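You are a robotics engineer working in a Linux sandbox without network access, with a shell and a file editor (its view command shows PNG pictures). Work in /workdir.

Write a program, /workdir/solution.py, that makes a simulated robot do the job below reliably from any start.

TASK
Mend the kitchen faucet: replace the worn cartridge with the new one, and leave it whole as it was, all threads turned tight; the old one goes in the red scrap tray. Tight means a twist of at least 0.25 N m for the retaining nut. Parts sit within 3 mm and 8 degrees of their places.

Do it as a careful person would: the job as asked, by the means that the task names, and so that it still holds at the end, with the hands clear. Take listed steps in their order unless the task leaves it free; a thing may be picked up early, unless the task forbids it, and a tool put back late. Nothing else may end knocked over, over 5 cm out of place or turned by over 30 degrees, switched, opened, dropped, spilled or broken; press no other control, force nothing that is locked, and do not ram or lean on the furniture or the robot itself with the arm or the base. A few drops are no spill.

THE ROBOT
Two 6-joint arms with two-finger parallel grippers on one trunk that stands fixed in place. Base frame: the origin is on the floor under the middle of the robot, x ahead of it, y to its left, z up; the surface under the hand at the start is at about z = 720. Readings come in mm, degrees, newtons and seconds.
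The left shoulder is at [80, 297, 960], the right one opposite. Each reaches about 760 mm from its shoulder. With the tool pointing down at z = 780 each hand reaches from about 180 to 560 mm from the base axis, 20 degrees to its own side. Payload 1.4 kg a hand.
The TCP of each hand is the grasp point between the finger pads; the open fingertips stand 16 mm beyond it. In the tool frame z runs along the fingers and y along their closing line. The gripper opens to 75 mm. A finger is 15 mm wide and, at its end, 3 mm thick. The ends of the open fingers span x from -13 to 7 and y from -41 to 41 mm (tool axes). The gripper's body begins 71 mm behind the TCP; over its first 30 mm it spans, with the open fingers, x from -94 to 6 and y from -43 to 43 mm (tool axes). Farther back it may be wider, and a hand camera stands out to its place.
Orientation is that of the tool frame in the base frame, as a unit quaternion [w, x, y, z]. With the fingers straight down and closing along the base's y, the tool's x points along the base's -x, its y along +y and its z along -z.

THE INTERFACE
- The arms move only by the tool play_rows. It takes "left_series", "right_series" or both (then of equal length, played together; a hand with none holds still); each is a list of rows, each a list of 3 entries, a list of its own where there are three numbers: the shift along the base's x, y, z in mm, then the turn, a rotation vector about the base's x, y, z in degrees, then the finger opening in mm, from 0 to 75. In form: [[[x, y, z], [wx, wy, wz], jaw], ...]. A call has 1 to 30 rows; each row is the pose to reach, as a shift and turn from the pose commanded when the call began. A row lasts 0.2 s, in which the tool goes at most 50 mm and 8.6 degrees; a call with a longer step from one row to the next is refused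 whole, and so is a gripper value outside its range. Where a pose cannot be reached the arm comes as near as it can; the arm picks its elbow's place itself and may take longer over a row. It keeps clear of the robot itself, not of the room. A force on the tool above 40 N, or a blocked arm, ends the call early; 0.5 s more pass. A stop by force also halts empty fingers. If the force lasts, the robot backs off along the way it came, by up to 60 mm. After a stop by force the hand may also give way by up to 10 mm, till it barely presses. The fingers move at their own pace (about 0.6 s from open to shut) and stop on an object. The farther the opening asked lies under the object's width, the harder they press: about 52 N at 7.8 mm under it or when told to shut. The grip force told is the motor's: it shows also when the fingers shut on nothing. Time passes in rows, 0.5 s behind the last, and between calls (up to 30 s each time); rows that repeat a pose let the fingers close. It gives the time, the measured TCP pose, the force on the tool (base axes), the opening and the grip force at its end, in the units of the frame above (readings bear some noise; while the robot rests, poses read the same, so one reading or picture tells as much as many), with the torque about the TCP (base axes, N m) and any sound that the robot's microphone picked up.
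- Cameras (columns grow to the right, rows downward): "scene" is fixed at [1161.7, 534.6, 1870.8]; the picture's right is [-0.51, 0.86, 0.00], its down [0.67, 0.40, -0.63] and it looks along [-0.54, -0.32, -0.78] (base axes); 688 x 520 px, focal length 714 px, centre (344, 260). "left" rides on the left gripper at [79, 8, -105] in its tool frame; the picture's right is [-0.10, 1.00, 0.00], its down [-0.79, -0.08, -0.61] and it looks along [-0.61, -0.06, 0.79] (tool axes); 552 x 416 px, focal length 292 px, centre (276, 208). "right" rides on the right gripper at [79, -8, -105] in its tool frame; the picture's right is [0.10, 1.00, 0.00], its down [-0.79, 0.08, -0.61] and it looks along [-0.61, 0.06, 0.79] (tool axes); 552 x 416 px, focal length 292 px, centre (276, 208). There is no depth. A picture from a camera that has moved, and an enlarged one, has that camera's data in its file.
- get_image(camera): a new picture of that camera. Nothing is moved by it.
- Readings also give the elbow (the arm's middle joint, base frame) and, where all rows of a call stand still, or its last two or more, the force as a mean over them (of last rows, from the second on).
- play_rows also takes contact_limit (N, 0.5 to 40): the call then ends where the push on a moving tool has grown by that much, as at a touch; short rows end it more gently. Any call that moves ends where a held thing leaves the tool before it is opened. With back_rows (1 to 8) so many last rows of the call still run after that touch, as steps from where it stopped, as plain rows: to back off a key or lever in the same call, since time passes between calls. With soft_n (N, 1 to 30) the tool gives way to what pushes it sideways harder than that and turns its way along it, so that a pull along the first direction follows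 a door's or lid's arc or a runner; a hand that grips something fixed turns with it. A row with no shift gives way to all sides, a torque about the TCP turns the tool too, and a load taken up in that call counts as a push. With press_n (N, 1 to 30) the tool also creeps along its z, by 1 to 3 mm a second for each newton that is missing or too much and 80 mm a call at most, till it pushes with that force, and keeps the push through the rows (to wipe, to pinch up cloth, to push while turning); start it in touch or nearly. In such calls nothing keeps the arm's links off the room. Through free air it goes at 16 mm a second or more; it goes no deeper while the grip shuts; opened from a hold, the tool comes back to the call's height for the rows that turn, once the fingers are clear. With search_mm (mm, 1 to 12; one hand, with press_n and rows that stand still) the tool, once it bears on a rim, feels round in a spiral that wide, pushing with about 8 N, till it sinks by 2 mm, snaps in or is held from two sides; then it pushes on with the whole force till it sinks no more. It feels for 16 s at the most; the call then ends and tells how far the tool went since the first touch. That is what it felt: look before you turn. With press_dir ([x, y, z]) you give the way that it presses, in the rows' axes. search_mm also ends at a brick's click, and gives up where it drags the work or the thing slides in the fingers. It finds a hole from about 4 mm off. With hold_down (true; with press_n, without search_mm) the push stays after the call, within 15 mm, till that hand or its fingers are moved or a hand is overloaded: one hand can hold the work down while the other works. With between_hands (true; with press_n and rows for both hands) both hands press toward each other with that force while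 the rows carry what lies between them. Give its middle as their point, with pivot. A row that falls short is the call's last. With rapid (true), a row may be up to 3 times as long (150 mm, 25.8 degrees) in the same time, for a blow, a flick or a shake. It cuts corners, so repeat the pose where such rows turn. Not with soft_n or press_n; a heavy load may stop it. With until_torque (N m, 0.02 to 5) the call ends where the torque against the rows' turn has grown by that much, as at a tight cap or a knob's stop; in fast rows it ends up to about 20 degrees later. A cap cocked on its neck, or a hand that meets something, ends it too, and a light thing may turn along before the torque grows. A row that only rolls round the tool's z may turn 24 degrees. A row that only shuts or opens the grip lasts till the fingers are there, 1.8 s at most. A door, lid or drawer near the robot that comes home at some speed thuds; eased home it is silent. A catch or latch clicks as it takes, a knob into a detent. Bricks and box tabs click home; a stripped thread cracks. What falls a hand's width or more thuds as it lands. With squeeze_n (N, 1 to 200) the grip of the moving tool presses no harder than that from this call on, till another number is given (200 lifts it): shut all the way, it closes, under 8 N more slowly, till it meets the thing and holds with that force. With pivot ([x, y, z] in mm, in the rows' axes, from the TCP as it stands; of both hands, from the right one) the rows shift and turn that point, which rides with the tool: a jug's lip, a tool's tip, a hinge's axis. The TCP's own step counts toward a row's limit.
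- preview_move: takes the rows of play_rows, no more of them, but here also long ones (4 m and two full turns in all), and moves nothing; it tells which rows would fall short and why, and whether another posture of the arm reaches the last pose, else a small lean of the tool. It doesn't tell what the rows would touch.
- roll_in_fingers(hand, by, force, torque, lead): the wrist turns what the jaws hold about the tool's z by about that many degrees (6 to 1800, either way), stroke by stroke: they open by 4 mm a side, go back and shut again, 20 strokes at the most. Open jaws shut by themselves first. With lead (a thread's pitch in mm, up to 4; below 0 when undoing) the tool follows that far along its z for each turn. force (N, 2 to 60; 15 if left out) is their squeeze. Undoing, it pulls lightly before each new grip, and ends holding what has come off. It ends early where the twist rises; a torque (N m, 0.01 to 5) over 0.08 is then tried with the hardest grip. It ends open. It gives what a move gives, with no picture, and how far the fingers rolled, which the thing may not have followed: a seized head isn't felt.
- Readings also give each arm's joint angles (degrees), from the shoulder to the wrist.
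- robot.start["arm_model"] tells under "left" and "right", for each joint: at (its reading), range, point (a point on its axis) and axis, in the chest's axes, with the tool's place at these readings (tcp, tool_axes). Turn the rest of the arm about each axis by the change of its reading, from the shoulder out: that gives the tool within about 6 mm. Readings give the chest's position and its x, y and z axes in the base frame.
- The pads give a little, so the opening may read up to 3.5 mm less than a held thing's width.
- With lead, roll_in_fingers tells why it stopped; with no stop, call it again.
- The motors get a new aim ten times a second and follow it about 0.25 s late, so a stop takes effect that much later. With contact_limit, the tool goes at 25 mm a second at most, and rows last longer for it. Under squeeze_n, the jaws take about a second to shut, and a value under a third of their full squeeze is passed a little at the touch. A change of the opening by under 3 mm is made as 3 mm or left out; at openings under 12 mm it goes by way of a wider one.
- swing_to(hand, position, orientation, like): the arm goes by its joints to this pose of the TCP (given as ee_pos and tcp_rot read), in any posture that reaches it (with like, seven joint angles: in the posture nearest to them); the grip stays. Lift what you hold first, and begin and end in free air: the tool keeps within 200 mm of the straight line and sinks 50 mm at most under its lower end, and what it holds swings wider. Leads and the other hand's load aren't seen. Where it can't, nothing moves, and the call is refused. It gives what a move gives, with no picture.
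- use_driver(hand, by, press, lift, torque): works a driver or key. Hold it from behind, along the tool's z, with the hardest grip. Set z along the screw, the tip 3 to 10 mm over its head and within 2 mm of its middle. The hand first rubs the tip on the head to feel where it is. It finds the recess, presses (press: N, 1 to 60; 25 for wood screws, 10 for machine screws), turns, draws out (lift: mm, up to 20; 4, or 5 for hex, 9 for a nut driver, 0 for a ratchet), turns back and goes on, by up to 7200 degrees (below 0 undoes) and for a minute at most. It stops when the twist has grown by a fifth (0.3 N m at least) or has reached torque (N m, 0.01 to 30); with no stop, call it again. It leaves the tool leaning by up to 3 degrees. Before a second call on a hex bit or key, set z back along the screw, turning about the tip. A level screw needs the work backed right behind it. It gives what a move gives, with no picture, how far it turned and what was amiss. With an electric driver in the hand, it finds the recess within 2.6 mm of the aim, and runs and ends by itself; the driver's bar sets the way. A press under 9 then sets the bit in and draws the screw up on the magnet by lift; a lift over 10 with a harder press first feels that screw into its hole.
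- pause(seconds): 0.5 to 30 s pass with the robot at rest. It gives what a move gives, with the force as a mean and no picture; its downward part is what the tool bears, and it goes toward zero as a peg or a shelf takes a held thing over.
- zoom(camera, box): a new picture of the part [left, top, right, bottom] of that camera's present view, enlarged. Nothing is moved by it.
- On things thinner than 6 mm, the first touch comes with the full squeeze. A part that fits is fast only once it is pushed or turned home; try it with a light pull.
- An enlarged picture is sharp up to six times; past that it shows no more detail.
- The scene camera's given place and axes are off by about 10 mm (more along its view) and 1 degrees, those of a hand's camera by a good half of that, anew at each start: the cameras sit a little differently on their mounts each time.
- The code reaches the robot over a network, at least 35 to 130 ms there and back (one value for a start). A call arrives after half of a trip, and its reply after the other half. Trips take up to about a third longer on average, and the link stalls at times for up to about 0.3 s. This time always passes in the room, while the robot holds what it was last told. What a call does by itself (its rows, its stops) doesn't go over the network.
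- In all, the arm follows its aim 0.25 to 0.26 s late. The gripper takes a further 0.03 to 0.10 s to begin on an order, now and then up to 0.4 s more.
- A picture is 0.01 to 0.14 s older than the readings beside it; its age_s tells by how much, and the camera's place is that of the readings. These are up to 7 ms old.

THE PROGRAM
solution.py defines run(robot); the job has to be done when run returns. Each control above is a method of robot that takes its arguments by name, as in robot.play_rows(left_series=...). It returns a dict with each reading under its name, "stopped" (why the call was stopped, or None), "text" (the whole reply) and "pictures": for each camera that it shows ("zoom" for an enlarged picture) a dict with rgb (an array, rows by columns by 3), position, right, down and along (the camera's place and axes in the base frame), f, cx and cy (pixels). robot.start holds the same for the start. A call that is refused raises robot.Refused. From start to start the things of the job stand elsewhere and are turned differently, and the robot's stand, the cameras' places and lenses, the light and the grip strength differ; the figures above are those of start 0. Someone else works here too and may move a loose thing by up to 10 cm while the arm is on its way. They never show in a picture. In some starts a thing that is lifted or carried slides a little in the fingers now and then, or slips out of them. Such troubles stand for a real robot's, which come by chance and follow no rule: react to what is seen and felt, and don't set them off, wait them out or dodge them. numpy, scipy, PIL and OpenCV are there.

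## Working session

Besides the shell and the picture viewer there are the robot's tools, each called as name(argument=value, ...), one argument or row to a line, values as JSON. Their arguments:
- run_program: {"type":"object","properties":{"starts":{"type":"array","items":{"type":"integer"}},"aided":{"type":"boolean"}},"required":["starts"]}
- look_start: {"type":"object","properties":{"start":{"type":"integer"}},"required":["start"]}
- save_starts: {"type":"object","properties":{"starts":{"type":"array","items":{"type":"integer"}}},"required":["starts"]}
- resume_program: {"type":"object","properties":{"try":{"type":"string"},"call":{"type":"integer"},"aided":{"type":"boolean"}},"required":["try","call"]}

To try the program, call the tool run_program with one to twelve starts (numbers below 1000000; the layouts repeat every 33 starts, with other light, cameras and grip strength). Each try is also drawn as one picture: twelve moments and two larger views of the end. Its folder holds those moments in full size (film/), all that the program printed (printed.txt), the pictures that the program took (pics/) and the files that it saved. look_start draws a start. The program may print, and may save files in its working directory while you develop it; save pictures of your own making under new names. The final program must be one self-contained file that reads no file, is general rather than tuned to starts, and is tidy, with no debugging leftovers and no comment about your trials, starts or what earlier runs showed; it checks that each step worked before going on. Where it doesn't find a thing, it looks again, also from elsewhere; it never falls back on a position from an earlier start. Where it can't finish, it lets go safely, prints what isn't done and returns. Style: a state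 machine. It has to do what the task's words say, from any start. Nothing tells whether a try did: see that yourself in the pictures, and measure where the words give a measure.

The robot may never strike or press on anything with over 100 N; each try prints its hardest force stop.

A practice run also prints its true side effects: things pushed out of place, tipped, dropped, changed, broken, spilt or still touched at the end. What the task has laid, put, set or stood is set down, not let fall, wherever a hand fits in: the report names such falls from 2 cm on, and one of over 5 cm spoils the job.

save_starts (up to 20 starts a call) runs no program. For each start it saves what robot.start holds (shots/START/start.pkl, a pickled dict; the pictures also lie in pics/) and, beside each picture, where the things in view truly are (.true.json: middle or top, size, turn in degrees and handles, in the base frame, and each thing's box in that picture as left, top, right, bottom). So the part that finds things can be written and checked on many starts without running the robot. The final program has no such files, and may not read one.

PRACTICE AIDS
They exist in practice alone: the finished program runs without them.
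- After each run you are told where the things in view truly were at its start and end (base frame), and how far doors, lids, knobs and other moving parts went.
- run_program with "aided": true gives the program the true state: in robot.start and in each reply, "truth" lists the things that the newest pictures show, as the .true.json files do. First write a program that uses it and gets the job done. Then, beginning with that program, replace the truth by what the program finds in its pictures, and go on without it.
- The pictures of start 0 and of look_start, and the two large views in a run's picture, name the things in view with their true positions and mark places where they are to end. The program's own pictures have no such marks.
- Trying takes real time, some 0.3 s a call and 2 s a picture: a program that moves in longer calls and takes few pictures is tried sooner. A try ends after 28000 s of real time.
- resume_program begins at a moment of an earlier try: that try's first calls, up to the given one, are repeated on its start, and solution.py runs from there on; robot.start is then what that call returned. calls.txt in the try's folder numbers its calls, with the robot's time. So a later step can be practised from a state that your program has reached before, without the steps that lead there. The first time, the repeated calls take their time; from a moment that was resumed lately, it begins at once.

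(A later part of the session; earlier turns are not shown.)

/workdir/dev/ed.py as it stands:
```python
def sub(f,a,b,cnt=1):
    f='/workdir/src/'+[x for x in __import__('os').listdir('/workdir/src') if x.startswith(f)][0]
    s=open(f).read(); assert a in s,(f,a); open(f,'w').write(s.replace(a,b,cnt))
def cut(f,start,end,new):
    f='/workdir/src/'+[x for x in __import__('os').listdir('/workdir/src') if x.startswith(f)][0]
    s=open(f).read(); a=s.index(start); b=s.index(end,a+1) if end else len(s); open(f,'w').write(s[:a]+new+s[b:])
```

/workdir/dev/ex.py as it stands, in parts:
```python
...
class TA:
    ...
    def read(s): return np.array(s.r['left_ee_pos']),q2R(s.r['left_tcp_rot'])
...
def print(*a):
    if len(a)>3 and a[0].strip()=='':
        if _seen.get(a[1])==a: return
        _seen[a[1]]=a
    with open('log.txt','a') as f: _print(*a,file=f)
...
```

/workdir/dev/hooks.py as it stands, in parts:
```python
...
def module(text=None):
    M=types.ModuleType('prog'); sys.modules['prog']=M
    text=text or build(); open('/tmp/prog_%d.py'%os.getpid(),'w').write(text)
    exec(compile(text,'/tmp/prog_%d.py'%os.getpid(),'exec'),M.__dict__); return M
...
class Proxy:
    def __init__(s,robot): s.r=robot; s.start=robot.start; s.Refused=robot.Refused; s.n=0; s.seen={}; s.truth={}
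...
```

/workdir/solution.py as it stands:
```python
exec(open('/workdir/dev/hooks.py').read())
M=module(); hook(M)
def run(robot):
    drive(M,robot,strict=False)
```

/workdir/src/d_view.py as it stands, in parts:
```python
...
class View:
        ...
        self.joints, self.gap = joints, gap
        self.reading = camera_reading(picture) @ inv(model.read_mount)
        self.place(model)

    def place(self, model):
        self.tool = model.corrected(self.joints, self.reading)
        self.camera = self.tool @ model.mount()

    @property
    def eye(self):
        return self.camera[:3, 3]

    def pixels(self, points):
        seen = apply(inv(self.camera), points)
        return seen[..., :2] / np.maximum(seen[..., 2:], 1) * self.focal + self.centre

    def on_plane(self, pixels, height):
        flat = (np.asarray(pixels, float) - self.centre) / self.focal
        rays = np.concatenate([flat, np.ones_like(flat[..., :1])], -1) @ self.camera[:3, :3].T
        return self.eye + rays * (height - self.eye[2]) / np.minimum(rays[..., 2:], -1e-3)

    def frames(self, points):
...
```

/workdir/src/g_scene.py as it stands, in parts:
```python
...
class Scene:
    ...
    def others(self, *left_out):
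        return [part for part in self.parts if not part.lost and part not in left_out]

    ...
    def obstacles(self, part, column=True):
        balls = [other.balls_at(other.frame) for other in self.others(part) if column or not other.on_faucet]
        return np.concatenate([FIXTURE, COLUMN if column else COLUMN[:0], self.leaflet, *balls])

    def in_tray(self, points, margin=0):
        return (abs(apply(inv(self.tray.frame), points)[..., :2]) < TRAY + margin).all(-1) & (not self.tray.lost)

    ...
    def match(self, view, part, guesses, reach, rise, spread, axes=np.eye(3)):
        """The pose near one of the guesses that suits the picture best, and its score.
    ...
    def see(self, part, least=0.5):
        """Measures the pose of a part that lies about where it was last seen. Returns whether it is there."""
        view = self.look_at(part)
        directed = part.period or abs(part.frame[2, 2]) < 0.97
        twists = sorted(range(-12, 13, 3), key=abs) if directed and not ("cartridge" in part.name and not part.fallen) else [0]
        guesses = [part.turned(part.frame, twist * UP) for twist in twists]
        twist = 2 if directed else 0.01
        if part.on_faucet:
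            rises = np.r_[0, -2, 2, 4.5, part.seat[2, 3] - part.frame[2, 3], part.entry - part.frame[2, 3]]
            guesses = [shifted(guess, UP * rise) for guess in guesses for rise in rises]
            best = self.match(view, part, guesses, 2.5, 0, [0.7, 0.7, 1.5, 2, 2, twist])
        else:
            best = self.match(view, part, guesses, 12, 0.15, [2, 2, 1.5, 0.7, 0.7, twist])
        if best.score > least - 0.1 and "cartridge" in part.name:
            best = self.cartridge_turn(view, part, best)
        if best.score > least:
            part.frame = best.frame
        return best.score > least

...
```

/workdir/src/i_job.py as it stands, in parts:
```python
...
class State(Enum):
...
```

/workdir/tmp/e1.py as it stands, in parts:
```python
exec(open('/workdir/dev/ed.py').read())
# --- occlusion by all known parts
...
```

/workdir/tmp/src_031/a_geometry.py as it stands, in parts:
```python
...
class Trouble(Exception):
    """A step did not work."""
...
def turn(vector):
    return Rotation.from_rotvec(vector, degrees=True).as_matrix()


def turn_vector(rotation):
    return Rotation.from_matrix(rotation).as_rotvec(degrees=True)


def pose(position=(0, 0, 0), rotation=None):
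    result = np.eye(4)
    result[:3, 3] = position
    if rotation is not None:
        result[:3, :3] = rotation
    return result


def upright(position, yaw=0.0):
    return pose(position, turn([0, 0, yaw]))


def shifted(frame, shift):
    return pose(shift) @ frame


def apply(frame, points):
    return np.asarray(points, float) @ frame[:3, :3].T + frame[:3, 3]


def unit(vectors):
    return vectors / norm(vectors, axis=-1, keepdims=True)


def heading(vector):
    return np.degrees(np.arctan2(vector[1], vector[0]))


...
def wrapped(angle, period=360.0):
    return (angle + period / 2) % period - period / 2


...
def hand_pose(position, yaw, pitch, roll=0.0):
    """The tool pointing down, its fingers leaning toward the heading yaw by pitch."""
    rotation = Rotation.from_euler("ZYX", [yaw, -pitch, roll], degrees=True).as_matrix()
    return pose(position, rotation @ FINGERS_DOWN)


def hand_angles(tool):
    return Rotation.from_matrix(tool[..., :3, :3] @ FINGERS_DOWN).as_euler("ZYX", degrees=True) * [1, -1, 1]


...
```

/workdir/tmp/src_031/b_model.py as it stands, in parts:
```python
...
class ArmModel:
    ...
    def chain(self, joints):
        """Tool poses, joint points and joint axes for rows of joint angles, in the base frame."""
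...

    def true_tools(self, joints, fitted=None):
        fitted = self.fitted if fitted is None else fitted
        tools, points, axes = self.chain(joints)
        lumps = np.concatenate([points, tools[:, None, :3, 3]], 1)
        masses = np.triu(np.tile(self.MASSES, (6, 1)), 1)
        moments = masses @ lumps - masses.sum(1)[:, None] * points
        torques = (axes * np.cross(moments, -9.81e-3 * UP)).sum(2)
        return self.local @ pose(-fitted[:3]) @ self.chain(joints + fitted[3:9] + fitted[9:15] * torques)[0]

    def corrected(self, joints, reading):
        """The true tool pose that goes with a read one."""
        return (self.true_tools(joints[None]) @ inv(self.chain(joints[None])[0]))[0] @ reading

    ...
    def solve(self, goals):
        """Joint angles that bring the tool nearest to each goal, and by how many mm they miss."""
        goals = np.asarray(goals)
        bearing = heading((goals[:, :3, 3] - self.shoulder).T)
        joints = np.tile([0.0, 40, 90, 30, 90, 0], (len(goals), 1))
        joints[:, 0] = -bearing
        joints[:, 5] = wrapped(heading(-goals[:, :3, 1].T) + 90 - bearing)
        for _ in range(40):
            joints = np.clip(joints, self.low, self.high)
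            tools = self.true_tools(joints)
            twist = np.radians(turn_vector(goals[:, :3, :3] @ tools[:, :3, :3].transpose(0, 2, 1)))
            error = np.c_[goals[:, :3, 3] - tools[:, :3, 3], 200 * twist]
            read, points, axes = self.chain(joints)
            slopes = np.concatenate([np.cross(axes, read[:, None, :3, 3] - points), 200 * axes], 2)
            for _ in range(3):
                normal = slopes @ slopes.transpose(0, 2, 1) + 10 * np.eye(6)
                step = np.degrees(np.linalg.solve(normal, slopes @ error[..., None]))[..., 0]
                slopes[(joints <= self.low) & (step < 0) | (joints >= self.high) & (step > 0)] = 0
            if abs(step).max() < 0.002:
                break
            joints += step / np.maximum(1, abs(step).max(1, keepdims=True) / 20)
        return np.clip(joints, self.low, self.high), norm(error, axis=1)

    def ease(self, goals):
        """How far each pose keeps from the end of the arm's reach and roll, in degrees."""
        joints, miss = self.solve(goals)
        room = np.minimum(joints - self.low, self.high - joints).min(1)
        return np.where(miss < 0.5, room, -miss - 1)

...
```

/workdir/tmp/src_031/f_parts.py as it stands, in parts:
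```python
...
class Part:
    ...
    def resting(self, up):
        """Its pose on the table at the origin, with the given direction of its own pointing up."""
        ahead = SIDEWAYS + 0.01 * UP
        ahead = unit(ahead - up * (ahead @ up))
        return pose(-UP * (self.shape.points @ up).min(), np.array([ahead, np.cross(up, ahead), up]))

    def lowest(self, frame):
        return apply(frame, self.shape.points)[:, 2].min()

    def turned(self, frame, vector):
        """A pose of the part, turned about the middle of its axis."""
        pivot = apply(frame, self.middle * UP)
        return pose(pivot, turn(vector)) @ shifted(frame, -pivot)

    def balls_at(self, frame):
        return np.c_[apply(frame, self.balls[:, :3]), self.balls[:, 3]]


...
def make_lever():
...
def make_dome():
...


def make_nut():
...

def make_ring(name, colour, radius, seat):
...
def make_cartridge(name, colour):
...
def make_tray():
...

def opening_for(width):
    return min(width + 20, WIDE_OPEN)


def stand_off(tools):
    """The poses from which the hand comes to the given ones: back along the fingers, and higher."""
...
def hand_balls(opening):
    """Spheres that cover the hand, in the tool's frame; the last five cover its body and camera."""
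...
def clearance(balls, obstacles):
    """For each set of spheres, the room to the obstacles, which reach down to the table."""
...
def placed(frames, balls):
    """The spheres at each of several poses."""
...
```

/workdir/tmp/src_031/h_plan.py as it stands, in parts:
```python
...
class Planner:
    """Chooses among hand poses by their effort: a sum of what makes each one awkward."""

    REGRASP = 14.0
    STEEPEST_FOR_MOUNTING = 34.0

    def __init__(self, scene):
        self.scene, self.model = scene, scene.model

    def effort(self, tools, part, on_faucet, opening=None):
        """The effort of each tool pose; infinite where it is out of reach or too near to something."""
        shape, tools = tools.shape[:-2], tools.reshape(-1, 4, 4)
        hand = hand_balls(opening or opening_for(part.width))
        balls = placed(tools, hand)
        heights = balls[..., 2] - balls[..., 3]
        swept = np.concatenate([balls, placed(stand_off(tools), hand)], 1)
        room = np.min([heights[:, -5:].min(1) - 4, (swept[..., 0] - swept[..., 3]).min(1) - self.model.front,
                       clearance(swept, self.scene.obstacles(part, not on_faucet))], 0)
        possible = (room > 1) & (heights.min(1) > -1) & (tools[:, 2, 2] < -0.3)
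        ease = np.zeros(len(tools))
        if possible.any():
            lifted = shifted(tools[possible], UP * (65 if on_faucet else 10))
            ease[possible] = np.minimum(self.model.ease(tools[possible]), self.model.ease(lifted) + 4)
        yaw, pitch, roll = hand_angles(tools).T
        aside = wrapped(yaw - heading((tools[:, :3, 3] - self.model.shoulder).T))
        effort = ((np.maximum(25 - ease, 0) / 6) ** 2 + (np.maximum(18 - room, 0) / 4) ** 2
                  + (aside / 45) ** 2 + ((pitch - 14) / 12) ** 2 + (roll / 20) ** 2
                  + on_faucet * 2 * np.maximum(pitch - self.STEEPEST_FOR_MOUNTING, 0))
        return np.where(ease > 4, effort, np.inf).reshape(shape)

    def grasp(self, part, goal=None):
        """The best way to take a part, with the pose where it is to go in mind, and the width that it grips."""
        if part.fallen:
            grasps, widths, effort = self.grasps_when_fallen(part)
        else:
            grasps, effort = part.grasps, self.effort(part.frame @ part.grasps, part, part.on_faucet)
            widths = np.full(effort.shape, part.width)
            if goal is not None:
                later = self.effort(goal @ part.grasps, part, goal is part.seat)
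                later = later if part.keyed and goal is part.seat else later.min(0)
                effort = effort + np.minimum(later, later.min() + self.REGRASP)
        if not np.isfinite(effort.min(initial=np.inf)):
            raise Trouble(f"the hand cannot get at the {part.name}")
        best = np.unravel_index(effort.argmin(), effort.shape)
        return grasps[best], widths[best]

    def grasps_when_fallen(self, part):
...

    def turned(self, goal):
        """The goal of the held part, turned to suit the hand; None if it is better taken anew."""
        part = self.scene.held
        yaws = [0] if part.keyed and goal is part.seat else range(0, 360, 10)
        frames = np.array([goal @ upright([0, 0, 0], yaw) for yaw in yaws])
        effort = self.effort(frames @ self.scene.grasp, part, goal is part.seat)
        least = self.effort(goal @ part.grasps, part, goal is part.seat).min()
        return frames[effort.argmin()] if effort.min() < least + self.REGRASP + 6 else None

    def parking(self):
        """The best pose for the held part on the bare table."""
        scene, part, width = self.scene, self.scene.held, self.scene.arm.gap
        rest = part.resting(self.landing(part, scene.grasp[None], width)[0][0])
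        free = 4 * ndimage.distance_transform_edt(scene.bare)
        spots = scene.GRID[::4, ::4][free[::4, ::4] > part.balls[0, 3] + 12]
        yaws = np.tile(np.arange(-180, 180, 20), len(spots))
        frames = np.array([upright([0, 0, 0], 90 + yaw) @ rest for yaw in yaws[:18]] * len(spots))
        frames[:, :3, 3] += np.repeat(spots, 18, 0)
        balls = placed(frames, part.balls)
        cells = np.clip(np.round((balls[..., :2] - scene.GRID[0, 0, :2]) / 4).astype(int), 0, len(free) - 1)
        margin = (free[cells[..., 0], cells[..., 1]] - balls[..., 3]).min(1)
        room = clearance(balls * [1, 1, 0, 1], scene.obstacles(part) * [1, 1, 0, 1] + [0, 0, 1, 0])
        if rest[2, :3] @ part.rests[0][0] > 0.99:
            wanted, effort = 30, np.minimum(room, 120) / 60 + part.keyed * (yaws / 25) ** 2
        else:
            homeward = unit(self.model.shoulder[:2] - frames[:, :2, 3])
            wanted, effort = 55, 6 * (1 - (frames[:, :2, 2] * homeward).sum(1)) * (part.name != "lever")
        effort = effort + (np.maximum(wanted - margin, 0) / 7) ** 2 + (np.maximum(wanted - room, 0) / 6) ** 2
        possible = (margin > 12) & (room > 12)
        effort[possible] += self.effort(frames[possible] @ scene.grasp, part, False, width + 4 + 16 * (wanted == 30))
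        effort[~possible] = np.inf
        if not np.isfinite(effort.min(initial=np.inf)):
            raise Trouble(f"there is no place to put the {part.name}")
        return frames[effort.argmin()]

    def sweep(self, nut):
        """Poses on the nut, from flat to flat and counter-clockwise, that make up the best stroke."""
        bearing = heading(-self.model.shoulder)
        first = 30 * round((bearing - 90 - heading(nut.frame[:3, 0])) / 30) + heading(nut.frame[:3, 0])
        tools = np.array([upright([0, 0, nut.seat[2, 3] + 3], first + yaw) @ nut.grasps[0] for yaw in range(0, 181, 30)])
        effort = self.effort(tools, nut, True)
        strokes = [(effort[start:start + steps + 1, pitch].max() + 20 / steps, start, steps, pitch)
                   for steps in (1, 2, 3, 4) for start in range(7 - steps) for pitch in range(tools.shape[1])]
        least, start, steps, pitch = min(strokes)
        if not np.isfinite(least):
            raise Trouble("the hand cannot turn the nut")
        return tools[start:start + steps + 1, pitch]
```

```bash
cd /workdir; cat > tmp/e2.py <<'X'
exec(open('/workdir/dev/ed.py').read())
sub('g','''            best = self.match(view, part, guesses, 12, 0.15, [2, 2, 1.5, 0.7, 0.7, twist])
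''','''            fits = [self.match(view, part, shifted(np.array(guesses), rise * UP), 12, 0.15, [2, 2, 1.5, 0.7, 0.7, twist])
                    for rise in (0, -4, 4)]
            best = max(fits, key=lambda fit: fit.score + 0.08 * (fit is fits[0]))
''')
cut('h','    def __init__(self, scene):','    def turned(self, goal):','''    def __init__(self, scene):
        self.scene, self.model = scene, scene.model
        self.tried = []

    def effort(self, tools, part, on_faucet, opening=None, least_room=1):
        """The effort of each tool pose; infinite where it is out of reach or too near to something."""
        shape, tools = tools.shape[:-2], tools.reshape(-1, 4, 4)
        hand = hand_balls(opening or opening_for(part.width))
        balls = placed(tools, hand)
        heights = balls[..., 2] - balls[..., 3]
        swept = np.concatenate([balls, placed(stand_off(tools), hand)], 1)
        room = np.min([heights[:, -5:].min(1) - 4, (swept[..., 0] - swept[..., 3]).min(1) - self.model.front,
                       clearance(swept, self.scene.obstacles(part, not on_faucet)) + 1 - least_room], 0)
        possible = (room > 1) & (heights.min(1) > -1) & (tools[:, 2, 2] < -0.3)
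        ease = np.zeros(len(tools))
        if possible.any():
            lifted = shifted(tools[possible], UP * (65 if on_faucet else 10))
            ease[possible] = np.minimum(self.model.ease(tools[possible]), self.model.ease(lifted) + 4)
        yaw, pitch, roll = hand_angles(tools).T
        aside = wrapped(yaw - heading((tools[:, :3, 3] - self.model.shoulder).T))
        effort = ((np.maximum(25 - ease, 0) / 6) ** 2 + (np.maximum(18 - room, 0) / 4) ** 2
                  + (aside / 45) ** 2 + ((pitch - 14) / 12) ** 2 + (roll / 20) ** 2
                  + on_faucet * 2 * np.maximum(pitch - self.STEEPEST_FOR_MOUNTING, 0))
        for tool in self.tried:
            apart = norm(tools[:, :3, :3] - tool[:3, :3], axis=(1, 2)) / 0.4 + norm((tools - tool)[:, :3, 3], axis=1) / 40
            effort += 6 * np.exp(-apart ** 2)
        return np.where(ease > 4, effort, np.inf).reshape(shape)

    def grasp(self, part, goal=None):
        """The best way to take a part: the tool's pose in the part's frame, the width gripped and the opening.

        The pose where the part is to go is kept in mind. In a tight spot the fingers open less.
        """
        for play, room in ((20, 1), (10, -2), (10, -6)):
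            if part.fallen:
                grasps, widths, effort = self.righting_grasps(part, play, room)
            else:
                grasps, widths = part.grasps, np.full(part.grasps.shape[:2], part.width)
                effort = self.effort(part.frame @ grasps, part, part.on_faucet, opening_for(part.width, play), room)
                if goal is not None:
                    later = self.effort(goal @ grasps, part, goal is part.seat)
                    later = later if part.keyed and goal is part.seat else later.min(0)
                    effort = effort + np.minimum(later, later.min() + self.REGRASP)
            if np.isfinite(effort.min()):
                best = np.unravel_index(effort.argmin(), effort.shape)
                return grasps[best], widths[best], opening_for(widths[best], play)
        raise Trouble(f"the hand cannot get at the {part.name}")

    def fallen_grasps(self, part, frame, play=20, room=1):
        """Grasps on a fallen part, their widths and efforts, and the least efforts of putting it down again."""
        slopes = [abs(frame[2, :3] @ line) for _, line, _ in part.handles]
        floor, found = max(part.lowest(frame), 0), []
        for (point, line, width), slope in zip(part.handles, slopes):
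            if slope > max(min(slopes), 0.06 if part.round else 0.35):
                continue
            square = hand_pose([0, 0, 0], heading(frame[:3, :3] @ line) - 90, 0)
            square = square @ pose(rotation=turn([np.degrees(np.arcsin(-frame[2, :3] @ line)), 0, 0]))
            tools = np.array([pose(apply(frame, point)) @ square @ pose(rotation=turn([0, -pitch, 0])) @ pose(-PAD)
                              for pitch in range(-40, 61, 5)])
            tools[:, 2, 3] = np.maximum(tools[:, 2, 3], floor + 3 - tools[:, 2, :3] @ FINGERTIP)
            grasps, effort = inv(frame) @ tools, self.effort(tools, part, False, opening_for(width, play), room)
            if width < 2 * part.balls[0, 3] - 20:
                effort[clearance(placed(tools, hand_balls(width)), part.balls_at(frame)[:1]) < 0] = np.inf
            found.append((grasps, np.full(len(tools), width), effort, self.landings(part, grasps, width)[0].min(0)))
        return map(np.concatenate, zip(*found))

    def righting_grasps(self, part, play, room):
        """Grasps on a fallen part, their widths, and the efforts of taking it so and putting it down better."""
        grasps, widths, taking, landing = self.fallen_grasps(part, part.frame, play, room)
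        effort = np.full(len(grasps), np.inf)
        for i in np.argsort(taking + landing):
            if taking[i] + landing[i] + self.USUAL < effort.min():
                effort[i] = taking[i] + self.parking(part, grasps[i], widths[i], look_ahead=False)[0]
        return grasps, widths, effort

    def landings(self, part, grasps, width):
        """The ways in which each grasp can bring the part to the table, as near to upright as may be.

        Returns their efforts, the part's direction that is then up, and the one that is up when it has settled.
        """
        easy = grasps[:, :3, :3] @ hand_pose([0, 0, 0], 0, 14)[2, :3]
        balls = placed(grasps, hand_balls(width + 4) + np.outer([0] * 16 + [6] * 5, [0, 0, 0, 1]))
        options = []
        for rest, leeway in part.rests:
            rests = unit(easy * [1, 1, 0] + 1e-6) if abs(rest[0]) > 0.9 else rest + 0 * easy
            toward = unit(np.cross(np.cross(rests, easy), rests) + 1e-9)
            for off in range(0, leeway + 1, 4):
                ups = np.cos(np.radians(off)) * rests + np.sin(np.radians(off)) * toward
                heights = (balls[..., :3] @ ups[..., None])[..., 0] - balls[..., 3]
                possible = ((heights.min(1) > (ups @ part.shape.points.T).min(1) - 0.5)
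                            & ((grasps[:, :3, 2] * ups).sum(1) < -0.32))
                strain = np.degrees(np.arccos(np.clip((ups * easy).sum(1), -1, 1)))
                effort = 90 * (1 - rest[2]) + off + 10 * (off / max(leeway, 1)) ** 2 + (strain / 14) ** 2
                options.append((np.where(possible, effort, np.inf), ups, rests))
        return [np.array(column) for column in zip(*options)]

    def parking(self, part, grasp, width, look_ahead=True):
        """The least effort of putting a held part on the bare table, and its pose there.

        If it cannot be set upright at once, it is laid where the next grasp will be good.
        """
        best = np.inf, None
        landings, ups, rests = (column[:, 0] for column in self.landings(part, grasp[None], width))
        for i in np.argsort(landings):
            if landings[i] + 2 * self.USUAL >= best[0]:
                break
            frames, effort = self.places(part, grasp, width, ups[i])
            if look_ahead and rests[i, 2] < 0.9:
                fall = np.cross(rests[i], ups[i])
                settling = pose(rotation=turn(np.degrees(np.arcsin(norm(fall))) * unit(fall + 1e-9)))
                for yaw, row in enumerate(effort):
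                    order = np.argsort(row)
                    row[order[3:]] = np.inf
                    for spot in order[:3][np.isfinite(row[order[:3]])]:
                        frame = frames[yaw, spot] @ settling
                        _, _, taking, landing = self.fallen_grasps(part, shifted(frame, -part.lowest(frame) * UP))
                        row[spot] += min((taking + landing).min(), 300) / 2
            if landings[i] + effort.min(initial=np.inf) < best[0]:
                best = landings[i] + effort.min(), frames.reshape(-1, 4, 4)[effort.argmin()]
        return best

    def places(self, part, grasp, width, up):
        """Poses on the bare table, by heading and spot, for a held part with this side up; and their efforts."""
        scene, rest = self.scene, part.resting(up)
        free = 4 * ndimage.distance_transform_edt(scene.bare)
        spots = scene.GRID[::4, ::4][free[::4, ::4] > part.balls[0, 3] + 12]
        yaws = np.arange(-180, 180, 20)
        frames = np.repeat([upright([0, 0, 0], 90 + yaw) @ rest for yaw in yaws], len(spots), 0)
        frames[:, :3, 3] += np.tile(spots, (len(yaws), 1))
        balls = placed(frames, part.balls)
        cells = np.clip(np.round((balls[..., :2] - scene.GRID[0, 0, :2]) / 4).astype(int), 0, len(free) - 1)
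        margin = (free[cells[..., 0], cells[..., 1]] - balls[..., 3]).min(1)
        room = clearance(balls * [1, 1, 0, 1], scene.obstacles(part) * [1, 1, 0, 1] + [0, 0, 1, 0])
        steady = up @ part.rests[0][0] > 0.99
        wanted = 30 if steady else 55
        effort = (np.maximum(wanted - margin, 0) / 7) ** 2 + (np.maximum(wanted - room, 0) / 6) ** 2
        if steady:
            effort += np.minimum(room, 120) / 60 + part.keyed * np.minimum(np.repeat(yaws, len(spots)) / 25, 9) ** 2
        possible = (margin > 12) & (room > 12)
        effort[possible] += self.effort(frames[possible] @ grasp, part, False, opening_for(width))
        effort[~possible] = np.inf
        return frames.reshape(len(yaws), -1, 4, 4), effort.reshape(len(yaws), -1)

''')
cut('h','    def parking(self):','    def sweep(self, nut):','')
sub('h','''    REGRASP = 14.0
''','''    USUAL, REGRASP = 5.0, 14.0
''')
sub('f','''def opening_for(width):
    return min(width + 20, WIDE_OPEN)''','''def opening_for(width, play=20):
    return min(width + play, WIDE_OPEN)''')
sub('f','''    @property
    def on_faucet(self):''','''    @property
    def round(self):
        return self.name != "lever"

    @property
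    def on_faucet(self):''')
X
python tmp/e2.py
cat > tmp/fall2.py <<'X'
"""fall2.py run seed starts...: offline righting test on real layouts."""
exec(open('/workdir/dev/hooks.py').read())
M=module(); globals().update({k:v for k,v in M.__dict__.items() if not k.startswith('__')})
run,seed=int(sys.argv[1]),int(sys.argv[2]); rng=np.random.default_rng(seed); V=os.environ.get('V')
def load(f):
    job=pickle.load(open(f,'rb')); job.arm.robot=None
    S=job.scene; fresh=[make_lever(),make_dome(),make_ring("limit ring", is_red, 18.8, 106),make_nut(),make_ring("nylon ring", is_pale, 19.47, 94),make_cartridge("worn cartridge", is_olive),make_cartridge("new cartridge", is_blue),make_tray()]
    for p,q in zip(S.parts,fresh):
        keep={k:getattr(p,k) for k in ('frame','lost','key_votes')}; p.__dict__.update(q.__dict__); p.__dict__.update(keep)
    job.planner=Planner(S); return job
res={}
for s in sys.argv[3:]:
    jobs=[load(f) for f in sorted(glob.glob('/workdir/runs/%03d_start%s/job_*.pkl'%(run,s)))]
    for name in os.environ.get('P','lever,dome,nut,new cartridge').split(','):
        js=[j for j in jobs if j.state is State.TAKE and j.part.name==name]
        if not js: continue
        job=js[rng.integers(len(js))]; S,P,part=job.scene,job.planner,job.part; home=part.frame[:2,3].copy()
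        for up,_ in part.rests[1:]:
            P.tried=[]
            for k in range(9999):
                xy=home*rng.uniform(0,1)+rng.normal(0,60,2)
                if not part.round or 'cart' in name or True: f=upright([*xy,0],rng.uniform(0,360))@part.resting(up)
                b=part.balls_at(f); c=np.clip(((b[:,:2]+320)/4).astype(int),0,160)
                ob=np.concatenate([FIXTURE[len(SPOUT):],COLUMN,S.leaflet]+[o.balls_at(o.frame) for o in S.others(part)])
                if S.table[c[:,0],c[:,1]].all() and not S.in_tray(f[:3,3]) and clearance((b*[1,1,0,1])[None],ob*[1,1,0,1]+[0,0,1,0])[0]>0: break
            part.frame=f; spout=clearance((b*[1,1,0,1])[None],SPOUT*[1,1,0,1]+[0,0,1,0])[0]
            o='%s %s up%s at%s head %.0f spout %.0f:'%(s,part.name,up.round(1),xy.round(),heading(part.frame[:3,0 if name=='lever' else 2]),spout); t0=time.time(); ok='LOOP'
            try:
              for k in range(5):
                if not part.fallen: ok='ok%d'%k; break
                g,w,op=P.grasp(part,None); T=part.frame@g
                o+='\n      pick w%.0f/%.0f %s z%.0f'%(w,op,hand_angles(T).round(),T[2,3])
                e,f=P.parking(part,g,w)
                if f is None: raise Trouble('no place')
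                o+=' put e%.0f %s %s up%s'%(e,f[:2,3].round(),hand_angles(f@g).round(),f[2,:3].round(2))
                best=max(part.rests,key=lambda r:r[0]@f[2,:3])[0]
                if name!='lever' and abs(f[2,2])<0.6: best=unit(f[2,:3]*[1,1,0])
                v=np.cross(f[:3,:3]@best,UP); ang=np.degrees(np.arcsin(min(1,norm(v))))
                part.frame=pose(f[:3,3],turn(unit(v+1e-9)*ang)@f[:3,:3]); part.frame[2,3]-=part.lowest(part.frame)
                o+=' falls %.0f'%ang
            except Trouble as e: o+=' TROUBLE %s'%e; ok='STUCK%d'%k
            res.setdefault((name,tuple(up.round(0))),[]).append(ok)
            if V or not ok.startswith('ok'): print(o,ok,' t%.0f'%(time.time()-t0),flush=True)
for k,v in res.items(): print(k,' '.join(v))
X
time V=1 timeout 560 python tmp/fall2.py 31 0 11 0
```

```text
11 lever up[0.1 1.  0. ] at[91. 81.] head 122 spout 129:
      pick w7/27 [-66.  40.  -2.] z32 put e79 [-64. 128.] [-57.  12.  69.] up[-0.04  0.39  0.92] falls 28 ok1  t19
11 lever up[ 0.1 -1.   0. ] at[-70. 104.] head -152 spout 44:
      pick w7/27 [38. 15.  1.] z34 put e68 [112. 128.] [ 14.  14. -65.] up[-0.22 -0.46  0.86] falls 28 ok1  t10
11 lever up[ 0.1  0.  -1. ] at[-37. 109.] head -2 spout 85:
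      pick w14/34 [-2. 10.  0.] z20 put e181 [ 32. 144.] [ 16.  12. -67.] up[ 0.17  0.9  -0.4 ] falls 24
      pick w7/27 [ 4. 35.  1.] z32 put e66 [-112.  128.] [ 30.  -0. -59.] up[-0.39  0.46  0.8 ] falls 28 ok2  t27
11 dome up[1. 0. 0.] at[101. -17.] head -49 spout 107:
      pick w56/75 [-49.  45.  -0.] z36 put e139 [-64. 128.] [50. 37. -0.] up[ 0.99  0.   -0.14] falls 8
      pick w56/75 [ 50. -20.  -0.] z38 put e42 [112. 128.] [-30.  50.  -0.] up[0.34 0.   0.94] falls 20 ok2  t28
11 dome up[-0. -0. -1.] at[  69. -142.] head 0 spout 129:
      pick w56/75 [-25.  45.   0.] z32 put e170 [-48. 160.] [ 74. -41.  -0.] up[-0.86  0.5  -0.07] falls 4
      pick w56/75 [-106.  -10.    0.] z38 put e57 [112. 128.] [-23.  52.   0.] up[-0.41  0.23  0.88] falls 28 ok2  t61
11 nut up[1. 0. 0.] at[  62. -116.] head 51 spout 108: TROUBLE the hand cannot get at the nut STUCK0  t0
11 nut up[-0. -0. -1.] at[-37. -96.] head 0 spout 51:
      pick w49/59 [-74.  40.  -0.] z22 put e212 [ 96. 128.] [106. -38.   0.] up[-0.49 -0.85 -0.21] falls 12
      pick w49/69 [-74.  45.  -0.] z33 put e150 [112. 128.] [-21.  45.  -0.] up[-0.5  -0.87  0.  ] falls 0
      pick w49/69 [-21.  35.  -0.] z34 put e143 [112. 128.] [-1. 35. -0.] up[-0.5  -0.87  0.  ] falls 0
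      pick w49/69 [-1. 35. -0.] z34 put e143 [112. 128.] [-1. 35. -0.] up[-0.5  -0.87  0.  ] falls 0
      pick w49/69 [-1. 35. -0.] z34 put e143 [112. 128.] [-1. 35. -0.] up[-0.5  -0.87  0.  ] falls 0 LOOP  t114
11 new cartridge up[-1. -0. -0.] at[ 157. -105.] head 140 spout 125: TROUBLE the hand cannot get at the new cartridge STUCK0  t0
0 lever up[0.1 1.  0. ] at[72. 95.] head -3 spout 110:
      pick w7/27 [-14.  20.   1.] z33 put e70 [ 48. 144.] [ 17.  -1. -61.] up[-0.27  0.47  0.84] falls 28 ok1  t3
0 lever up[ 0.1 -1.   0. ] at[-106.  -58.] head 173 spout 13:
      pick w7/17 [ 3. -5.  1.] z34 put e70 [144. 144.] [ 16.  14. -62.] up[-0.37 -0.46  0.81] falls 28 ok1  t1
0 lever up[ 0.1  0.  -1. ] at[106.  12.] head 117 spout 109:
      pick w14/24 [-63.  25.  -0.] z20 put e183 [128. 144.] [ 16.   0. -63.] up[ 0.22 -0.89 -0.39] falls 24
      pick w7/27 [-5. 10.  1.] z34 put e69 [144. 128.] [ 10.  14. -65.] up[-0.26 -0.47  0.85] falls 28 ok2  t16
0 dome up[1. 0. 0.] at[136.  45.] head -37 spout 147:
      pick w56/75 [-37.  30.  -0.] z38 put e125 [ 80. 112.] [90. 30. -0.] up[1. 0. 0.] falls 0
      pick w56/75 [ 90. -40.  -0.] z36 put e17 [ 96. 112.] [-10.  46.  -0.] up[0.07 0.   1.  ] falls 4 ok2  t24
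0 dome up[-0. -0. -1.] at[119. 125.] head 0 spout 160:
      pick w56/75 [101. -40.   0.] z32 put e145 [ 96. 112.] [81. 42. -0.] up[-0.21 -0.97 -0.14] falls 8
      pick w56/75 [ 81. -10.  -0.] z38 put e57 [112. 128.] [-31.  52.  -0.] up[-0.1  -0.46  0.88] falls 28 ok2  t176
0 nut up[1. 0. 0.] at[-19. 119.] head -157 spout 89:
      pick w49/69 [23. 35.  0.] z34 put e89 [  0. 160.] [ 90. -39.   0.] up[0.28 0.   0.96] falls 16 ok1  t11
0 nut up[-0. -0. -1.] at[ 29. 111.] head 0 spout 96:
      pick w49/69 [-26.  45.   0.] z21 put e192 [  0. 160.] [ 66. -29.   0.] up[ 0.83  0.48 -0.28] falls 16
      pick w49/69 [-114.   -5.   -0.] z35 put e71 [144. -80.] [ 6. 49.  0.] up[0.51 0.29 0.81] falls 36 ok2  t31
0 new cartridge up[-1. -0. -0.] at[-106.  -54.] head 142 spout -13: TROUBLE the hand cannot get at the new cartridge STUCK0  t0
('lever', (np.float64(0.0), np.float64(1.0), np.float64(0.0))) ok1 ok1
('lever', (np.float64(0.0), np.float64(-1.0), np.float64(0.0))) ok1 ok1
('lever', (np.float64(0.0), np.float64(0.0), np.float64(-1.0))) ok2 ok2
('dome', (np.float64(1.0), np.float64(0.0), np.float64(0.0))) ok2 ok2
('dome', (np.float64(-0.0), np.float64(-0.0), np.float64(-1.0))) ok2 ok2
('nut', (np.float64(1.0), np.float64(0.0), np.float64(0.0))) STUCK0 ok1
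('nut', (np.float64(-0.0), np.float64(-0.0), np.float64(-1.0))) LOOP ok2
('new cartridge', (np.float64(-1.0), np.float64(-0.0), np.float64(-0.0))) STUCK0 STUCK0
real	8m53.804s
user	8m52.739s
sys	0m0.795s
```

```bash
cd /workdir; cat > tmp/e3.py <<'X'
exec(open('/workdir/dev/ed.py').read())
cut('b','''        for _ in range(40):
            joints = np.clip''','    def ease(self, goals):','''        miss, unsolved = np.zeros(len(goals)), np.arange(len(goals))
        for _ in range(40):
            step, miss[unsolved] = self.step_toward(goals[unsolved], joints[unsolved])
            size = abs(step).max(1)
            joints[unsolved] = np.clip(joints[unsolved] + step / np.maximum(1, size / 20)[:, None], self.low, self.high)
            unsolved = unsolved[size > 0.002 + 0.02 * miss[unsolved]]
            if not unsolved.size:
                break
        return joints, miss

    def step_toward(self, goals, joints):
        """The changes of the joint angles that lead toward the goals, and how far off these still are."""
        tools, points, axes = self.chain(self.true_joints(joints, self.fitted))
        goals = pose(self.fitted[:3]) @ inv(self.local) @ goals
        twist = np.radians(turn_vector(goals[:, :3, :3] @ tools[:, :3, :3].transpose(0, 2, 1)))
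        error = np.c_[goals[:, :3, 3] - tools[:, :3, 3], 200 * twist]
        slopes = np.concatenate([np.cross(axes, tools[:, None, :3, 3] - points), 200 * axes], 2)
        for _ in range(3):
            normal = slopes @ slopes.transpose(0, 2, 1) + 10 * np.eye(6)
            step = np.degrees(np.linalg.solve(normal, slopes @ error[..., None]))[..., 0]
            slopes[(joints <= self.low) & (step < 0) | (joints >= self.high) & (step > 0)] = 0
        return step, norm(error, axis=1)

''')
cut('b','    def true_tools(self, joints, fitted=None):','    def corrected(','''    def true_joints(self, joints, fitted):
        tools, points, axes = self.chain(joints)
        lumps = np.concatenate([points, tools[:, None, :3, 3]], 1)
        masses = np.triu(np.tile(self.MASSES, (6, 1)), 1)
        moments = masses @ lumps - masses.sum(1)[:, None] * points
        torques = (axes * np.cross(moments, -9.81e-3 * UP)).sum(2)
        return joints + fitted[3:9] + fitted[9:15] * torques

    def true_tools(self, joints, fitted):
        return self.local @ pose(-fitted[:3]) @ self.chain(self.true_joints(joints, fitted))[0]

''')
sub('b','(self.true_tools(joints[None]) @','(self.true_tools(joints[None], self.fitted) @')
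sub('b','''        joints[:, 5] = wrapped(heading(-goals[:, :3, 1].T) + 90 - bearing)
''','''        joints[:, 5] = np.clip(wrapped(heading(-goals[:, :3, 1].T) + 90 - bearing), self.low[5], self.high[5])
''')
X
cp -r src tmp/src_pre3; python tmp/e3.py; cat > tmp/ik3.py <<'X'
exec(open('/workdir/dev/hooks.py').read())
old=module(''.join(open(f).read() for f in sorted(glob.glob('/workdir/tmp/src_pre3/*.py'))))
f=sorted(glob.glob('/workdir/runs/031_start11/job_*.pkl'))[20]
a=pickle.load(open(f,'rb')).arm.model
M=module(); b=pickle.load(open(f,'rb')).arm.model
print(a.low,a.high)
rng=np.random.default_rng(0)
G=np.array([M.hand_pose(rng.uniform([-250,-250,20],[200,200,200]),rng.uniform(-150,150),rng.uniform(-45,60),rng.normal()*20) for _ in range(3000)])
t=time.time(); ja,ma=a.solve(G); t1=time.time(); jb,mb=b.solve(G); t2=time.time()
print(t1-t,t2-t1,(ma<.5).mean(),(mb<.5).mean(),((ma<.5)!=(mb<.5)).sum(), np.percentile(abs(ja-jb)[(ma<.5)&(mb<.5)].max(1),[50,99,100]), np.percentile((mb-ma)[(ma>.5)&(ma<45)],[1,50,99,100]))
import cProfile,pstats
cProfile.run('b.solve(G)','/tmp/prof'); pstats.Stats('/tmp/prof').sort_stats('tottime').print_stats(6)
X
python tmp/ik3.py 2>&1 | grep -v '^$'
```

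```text
[-146.  -86.   21.  -86.    4. -116.] [171. 116. 173.  86. 176. 116.]
0.8416934013366699 0.1178293228149414 0.31166666666666665 0.31166666666666665 0 [0.   0.   0.01] [-0.02 -0.    0.24  0.28]
Mon Dec 28 18:50:31 2026    /tmp/prof
         22833 function calls in 0.126 seconds
   Ordered by: internal time
   List reduced from 107 to 6 due to restriction <6>
   ncalls  tottime  percall  cumtime  percall filename:lineno(function)
       80    0.051    0.001    0.056    0.001 /tmp/prog_7719.py:166(chain)
       40    0.021    0.001    0.122    0.003 /tmp/prog_7719.py:215(step_toward)
       40    0.008    0.000    0.013    0.000 /tmp/prog_7719.py:45(turn_vector)
      320    0.003    0.000    0.003    0.000 {method 'reduce' of 'numpy.ufunc' objects}
```

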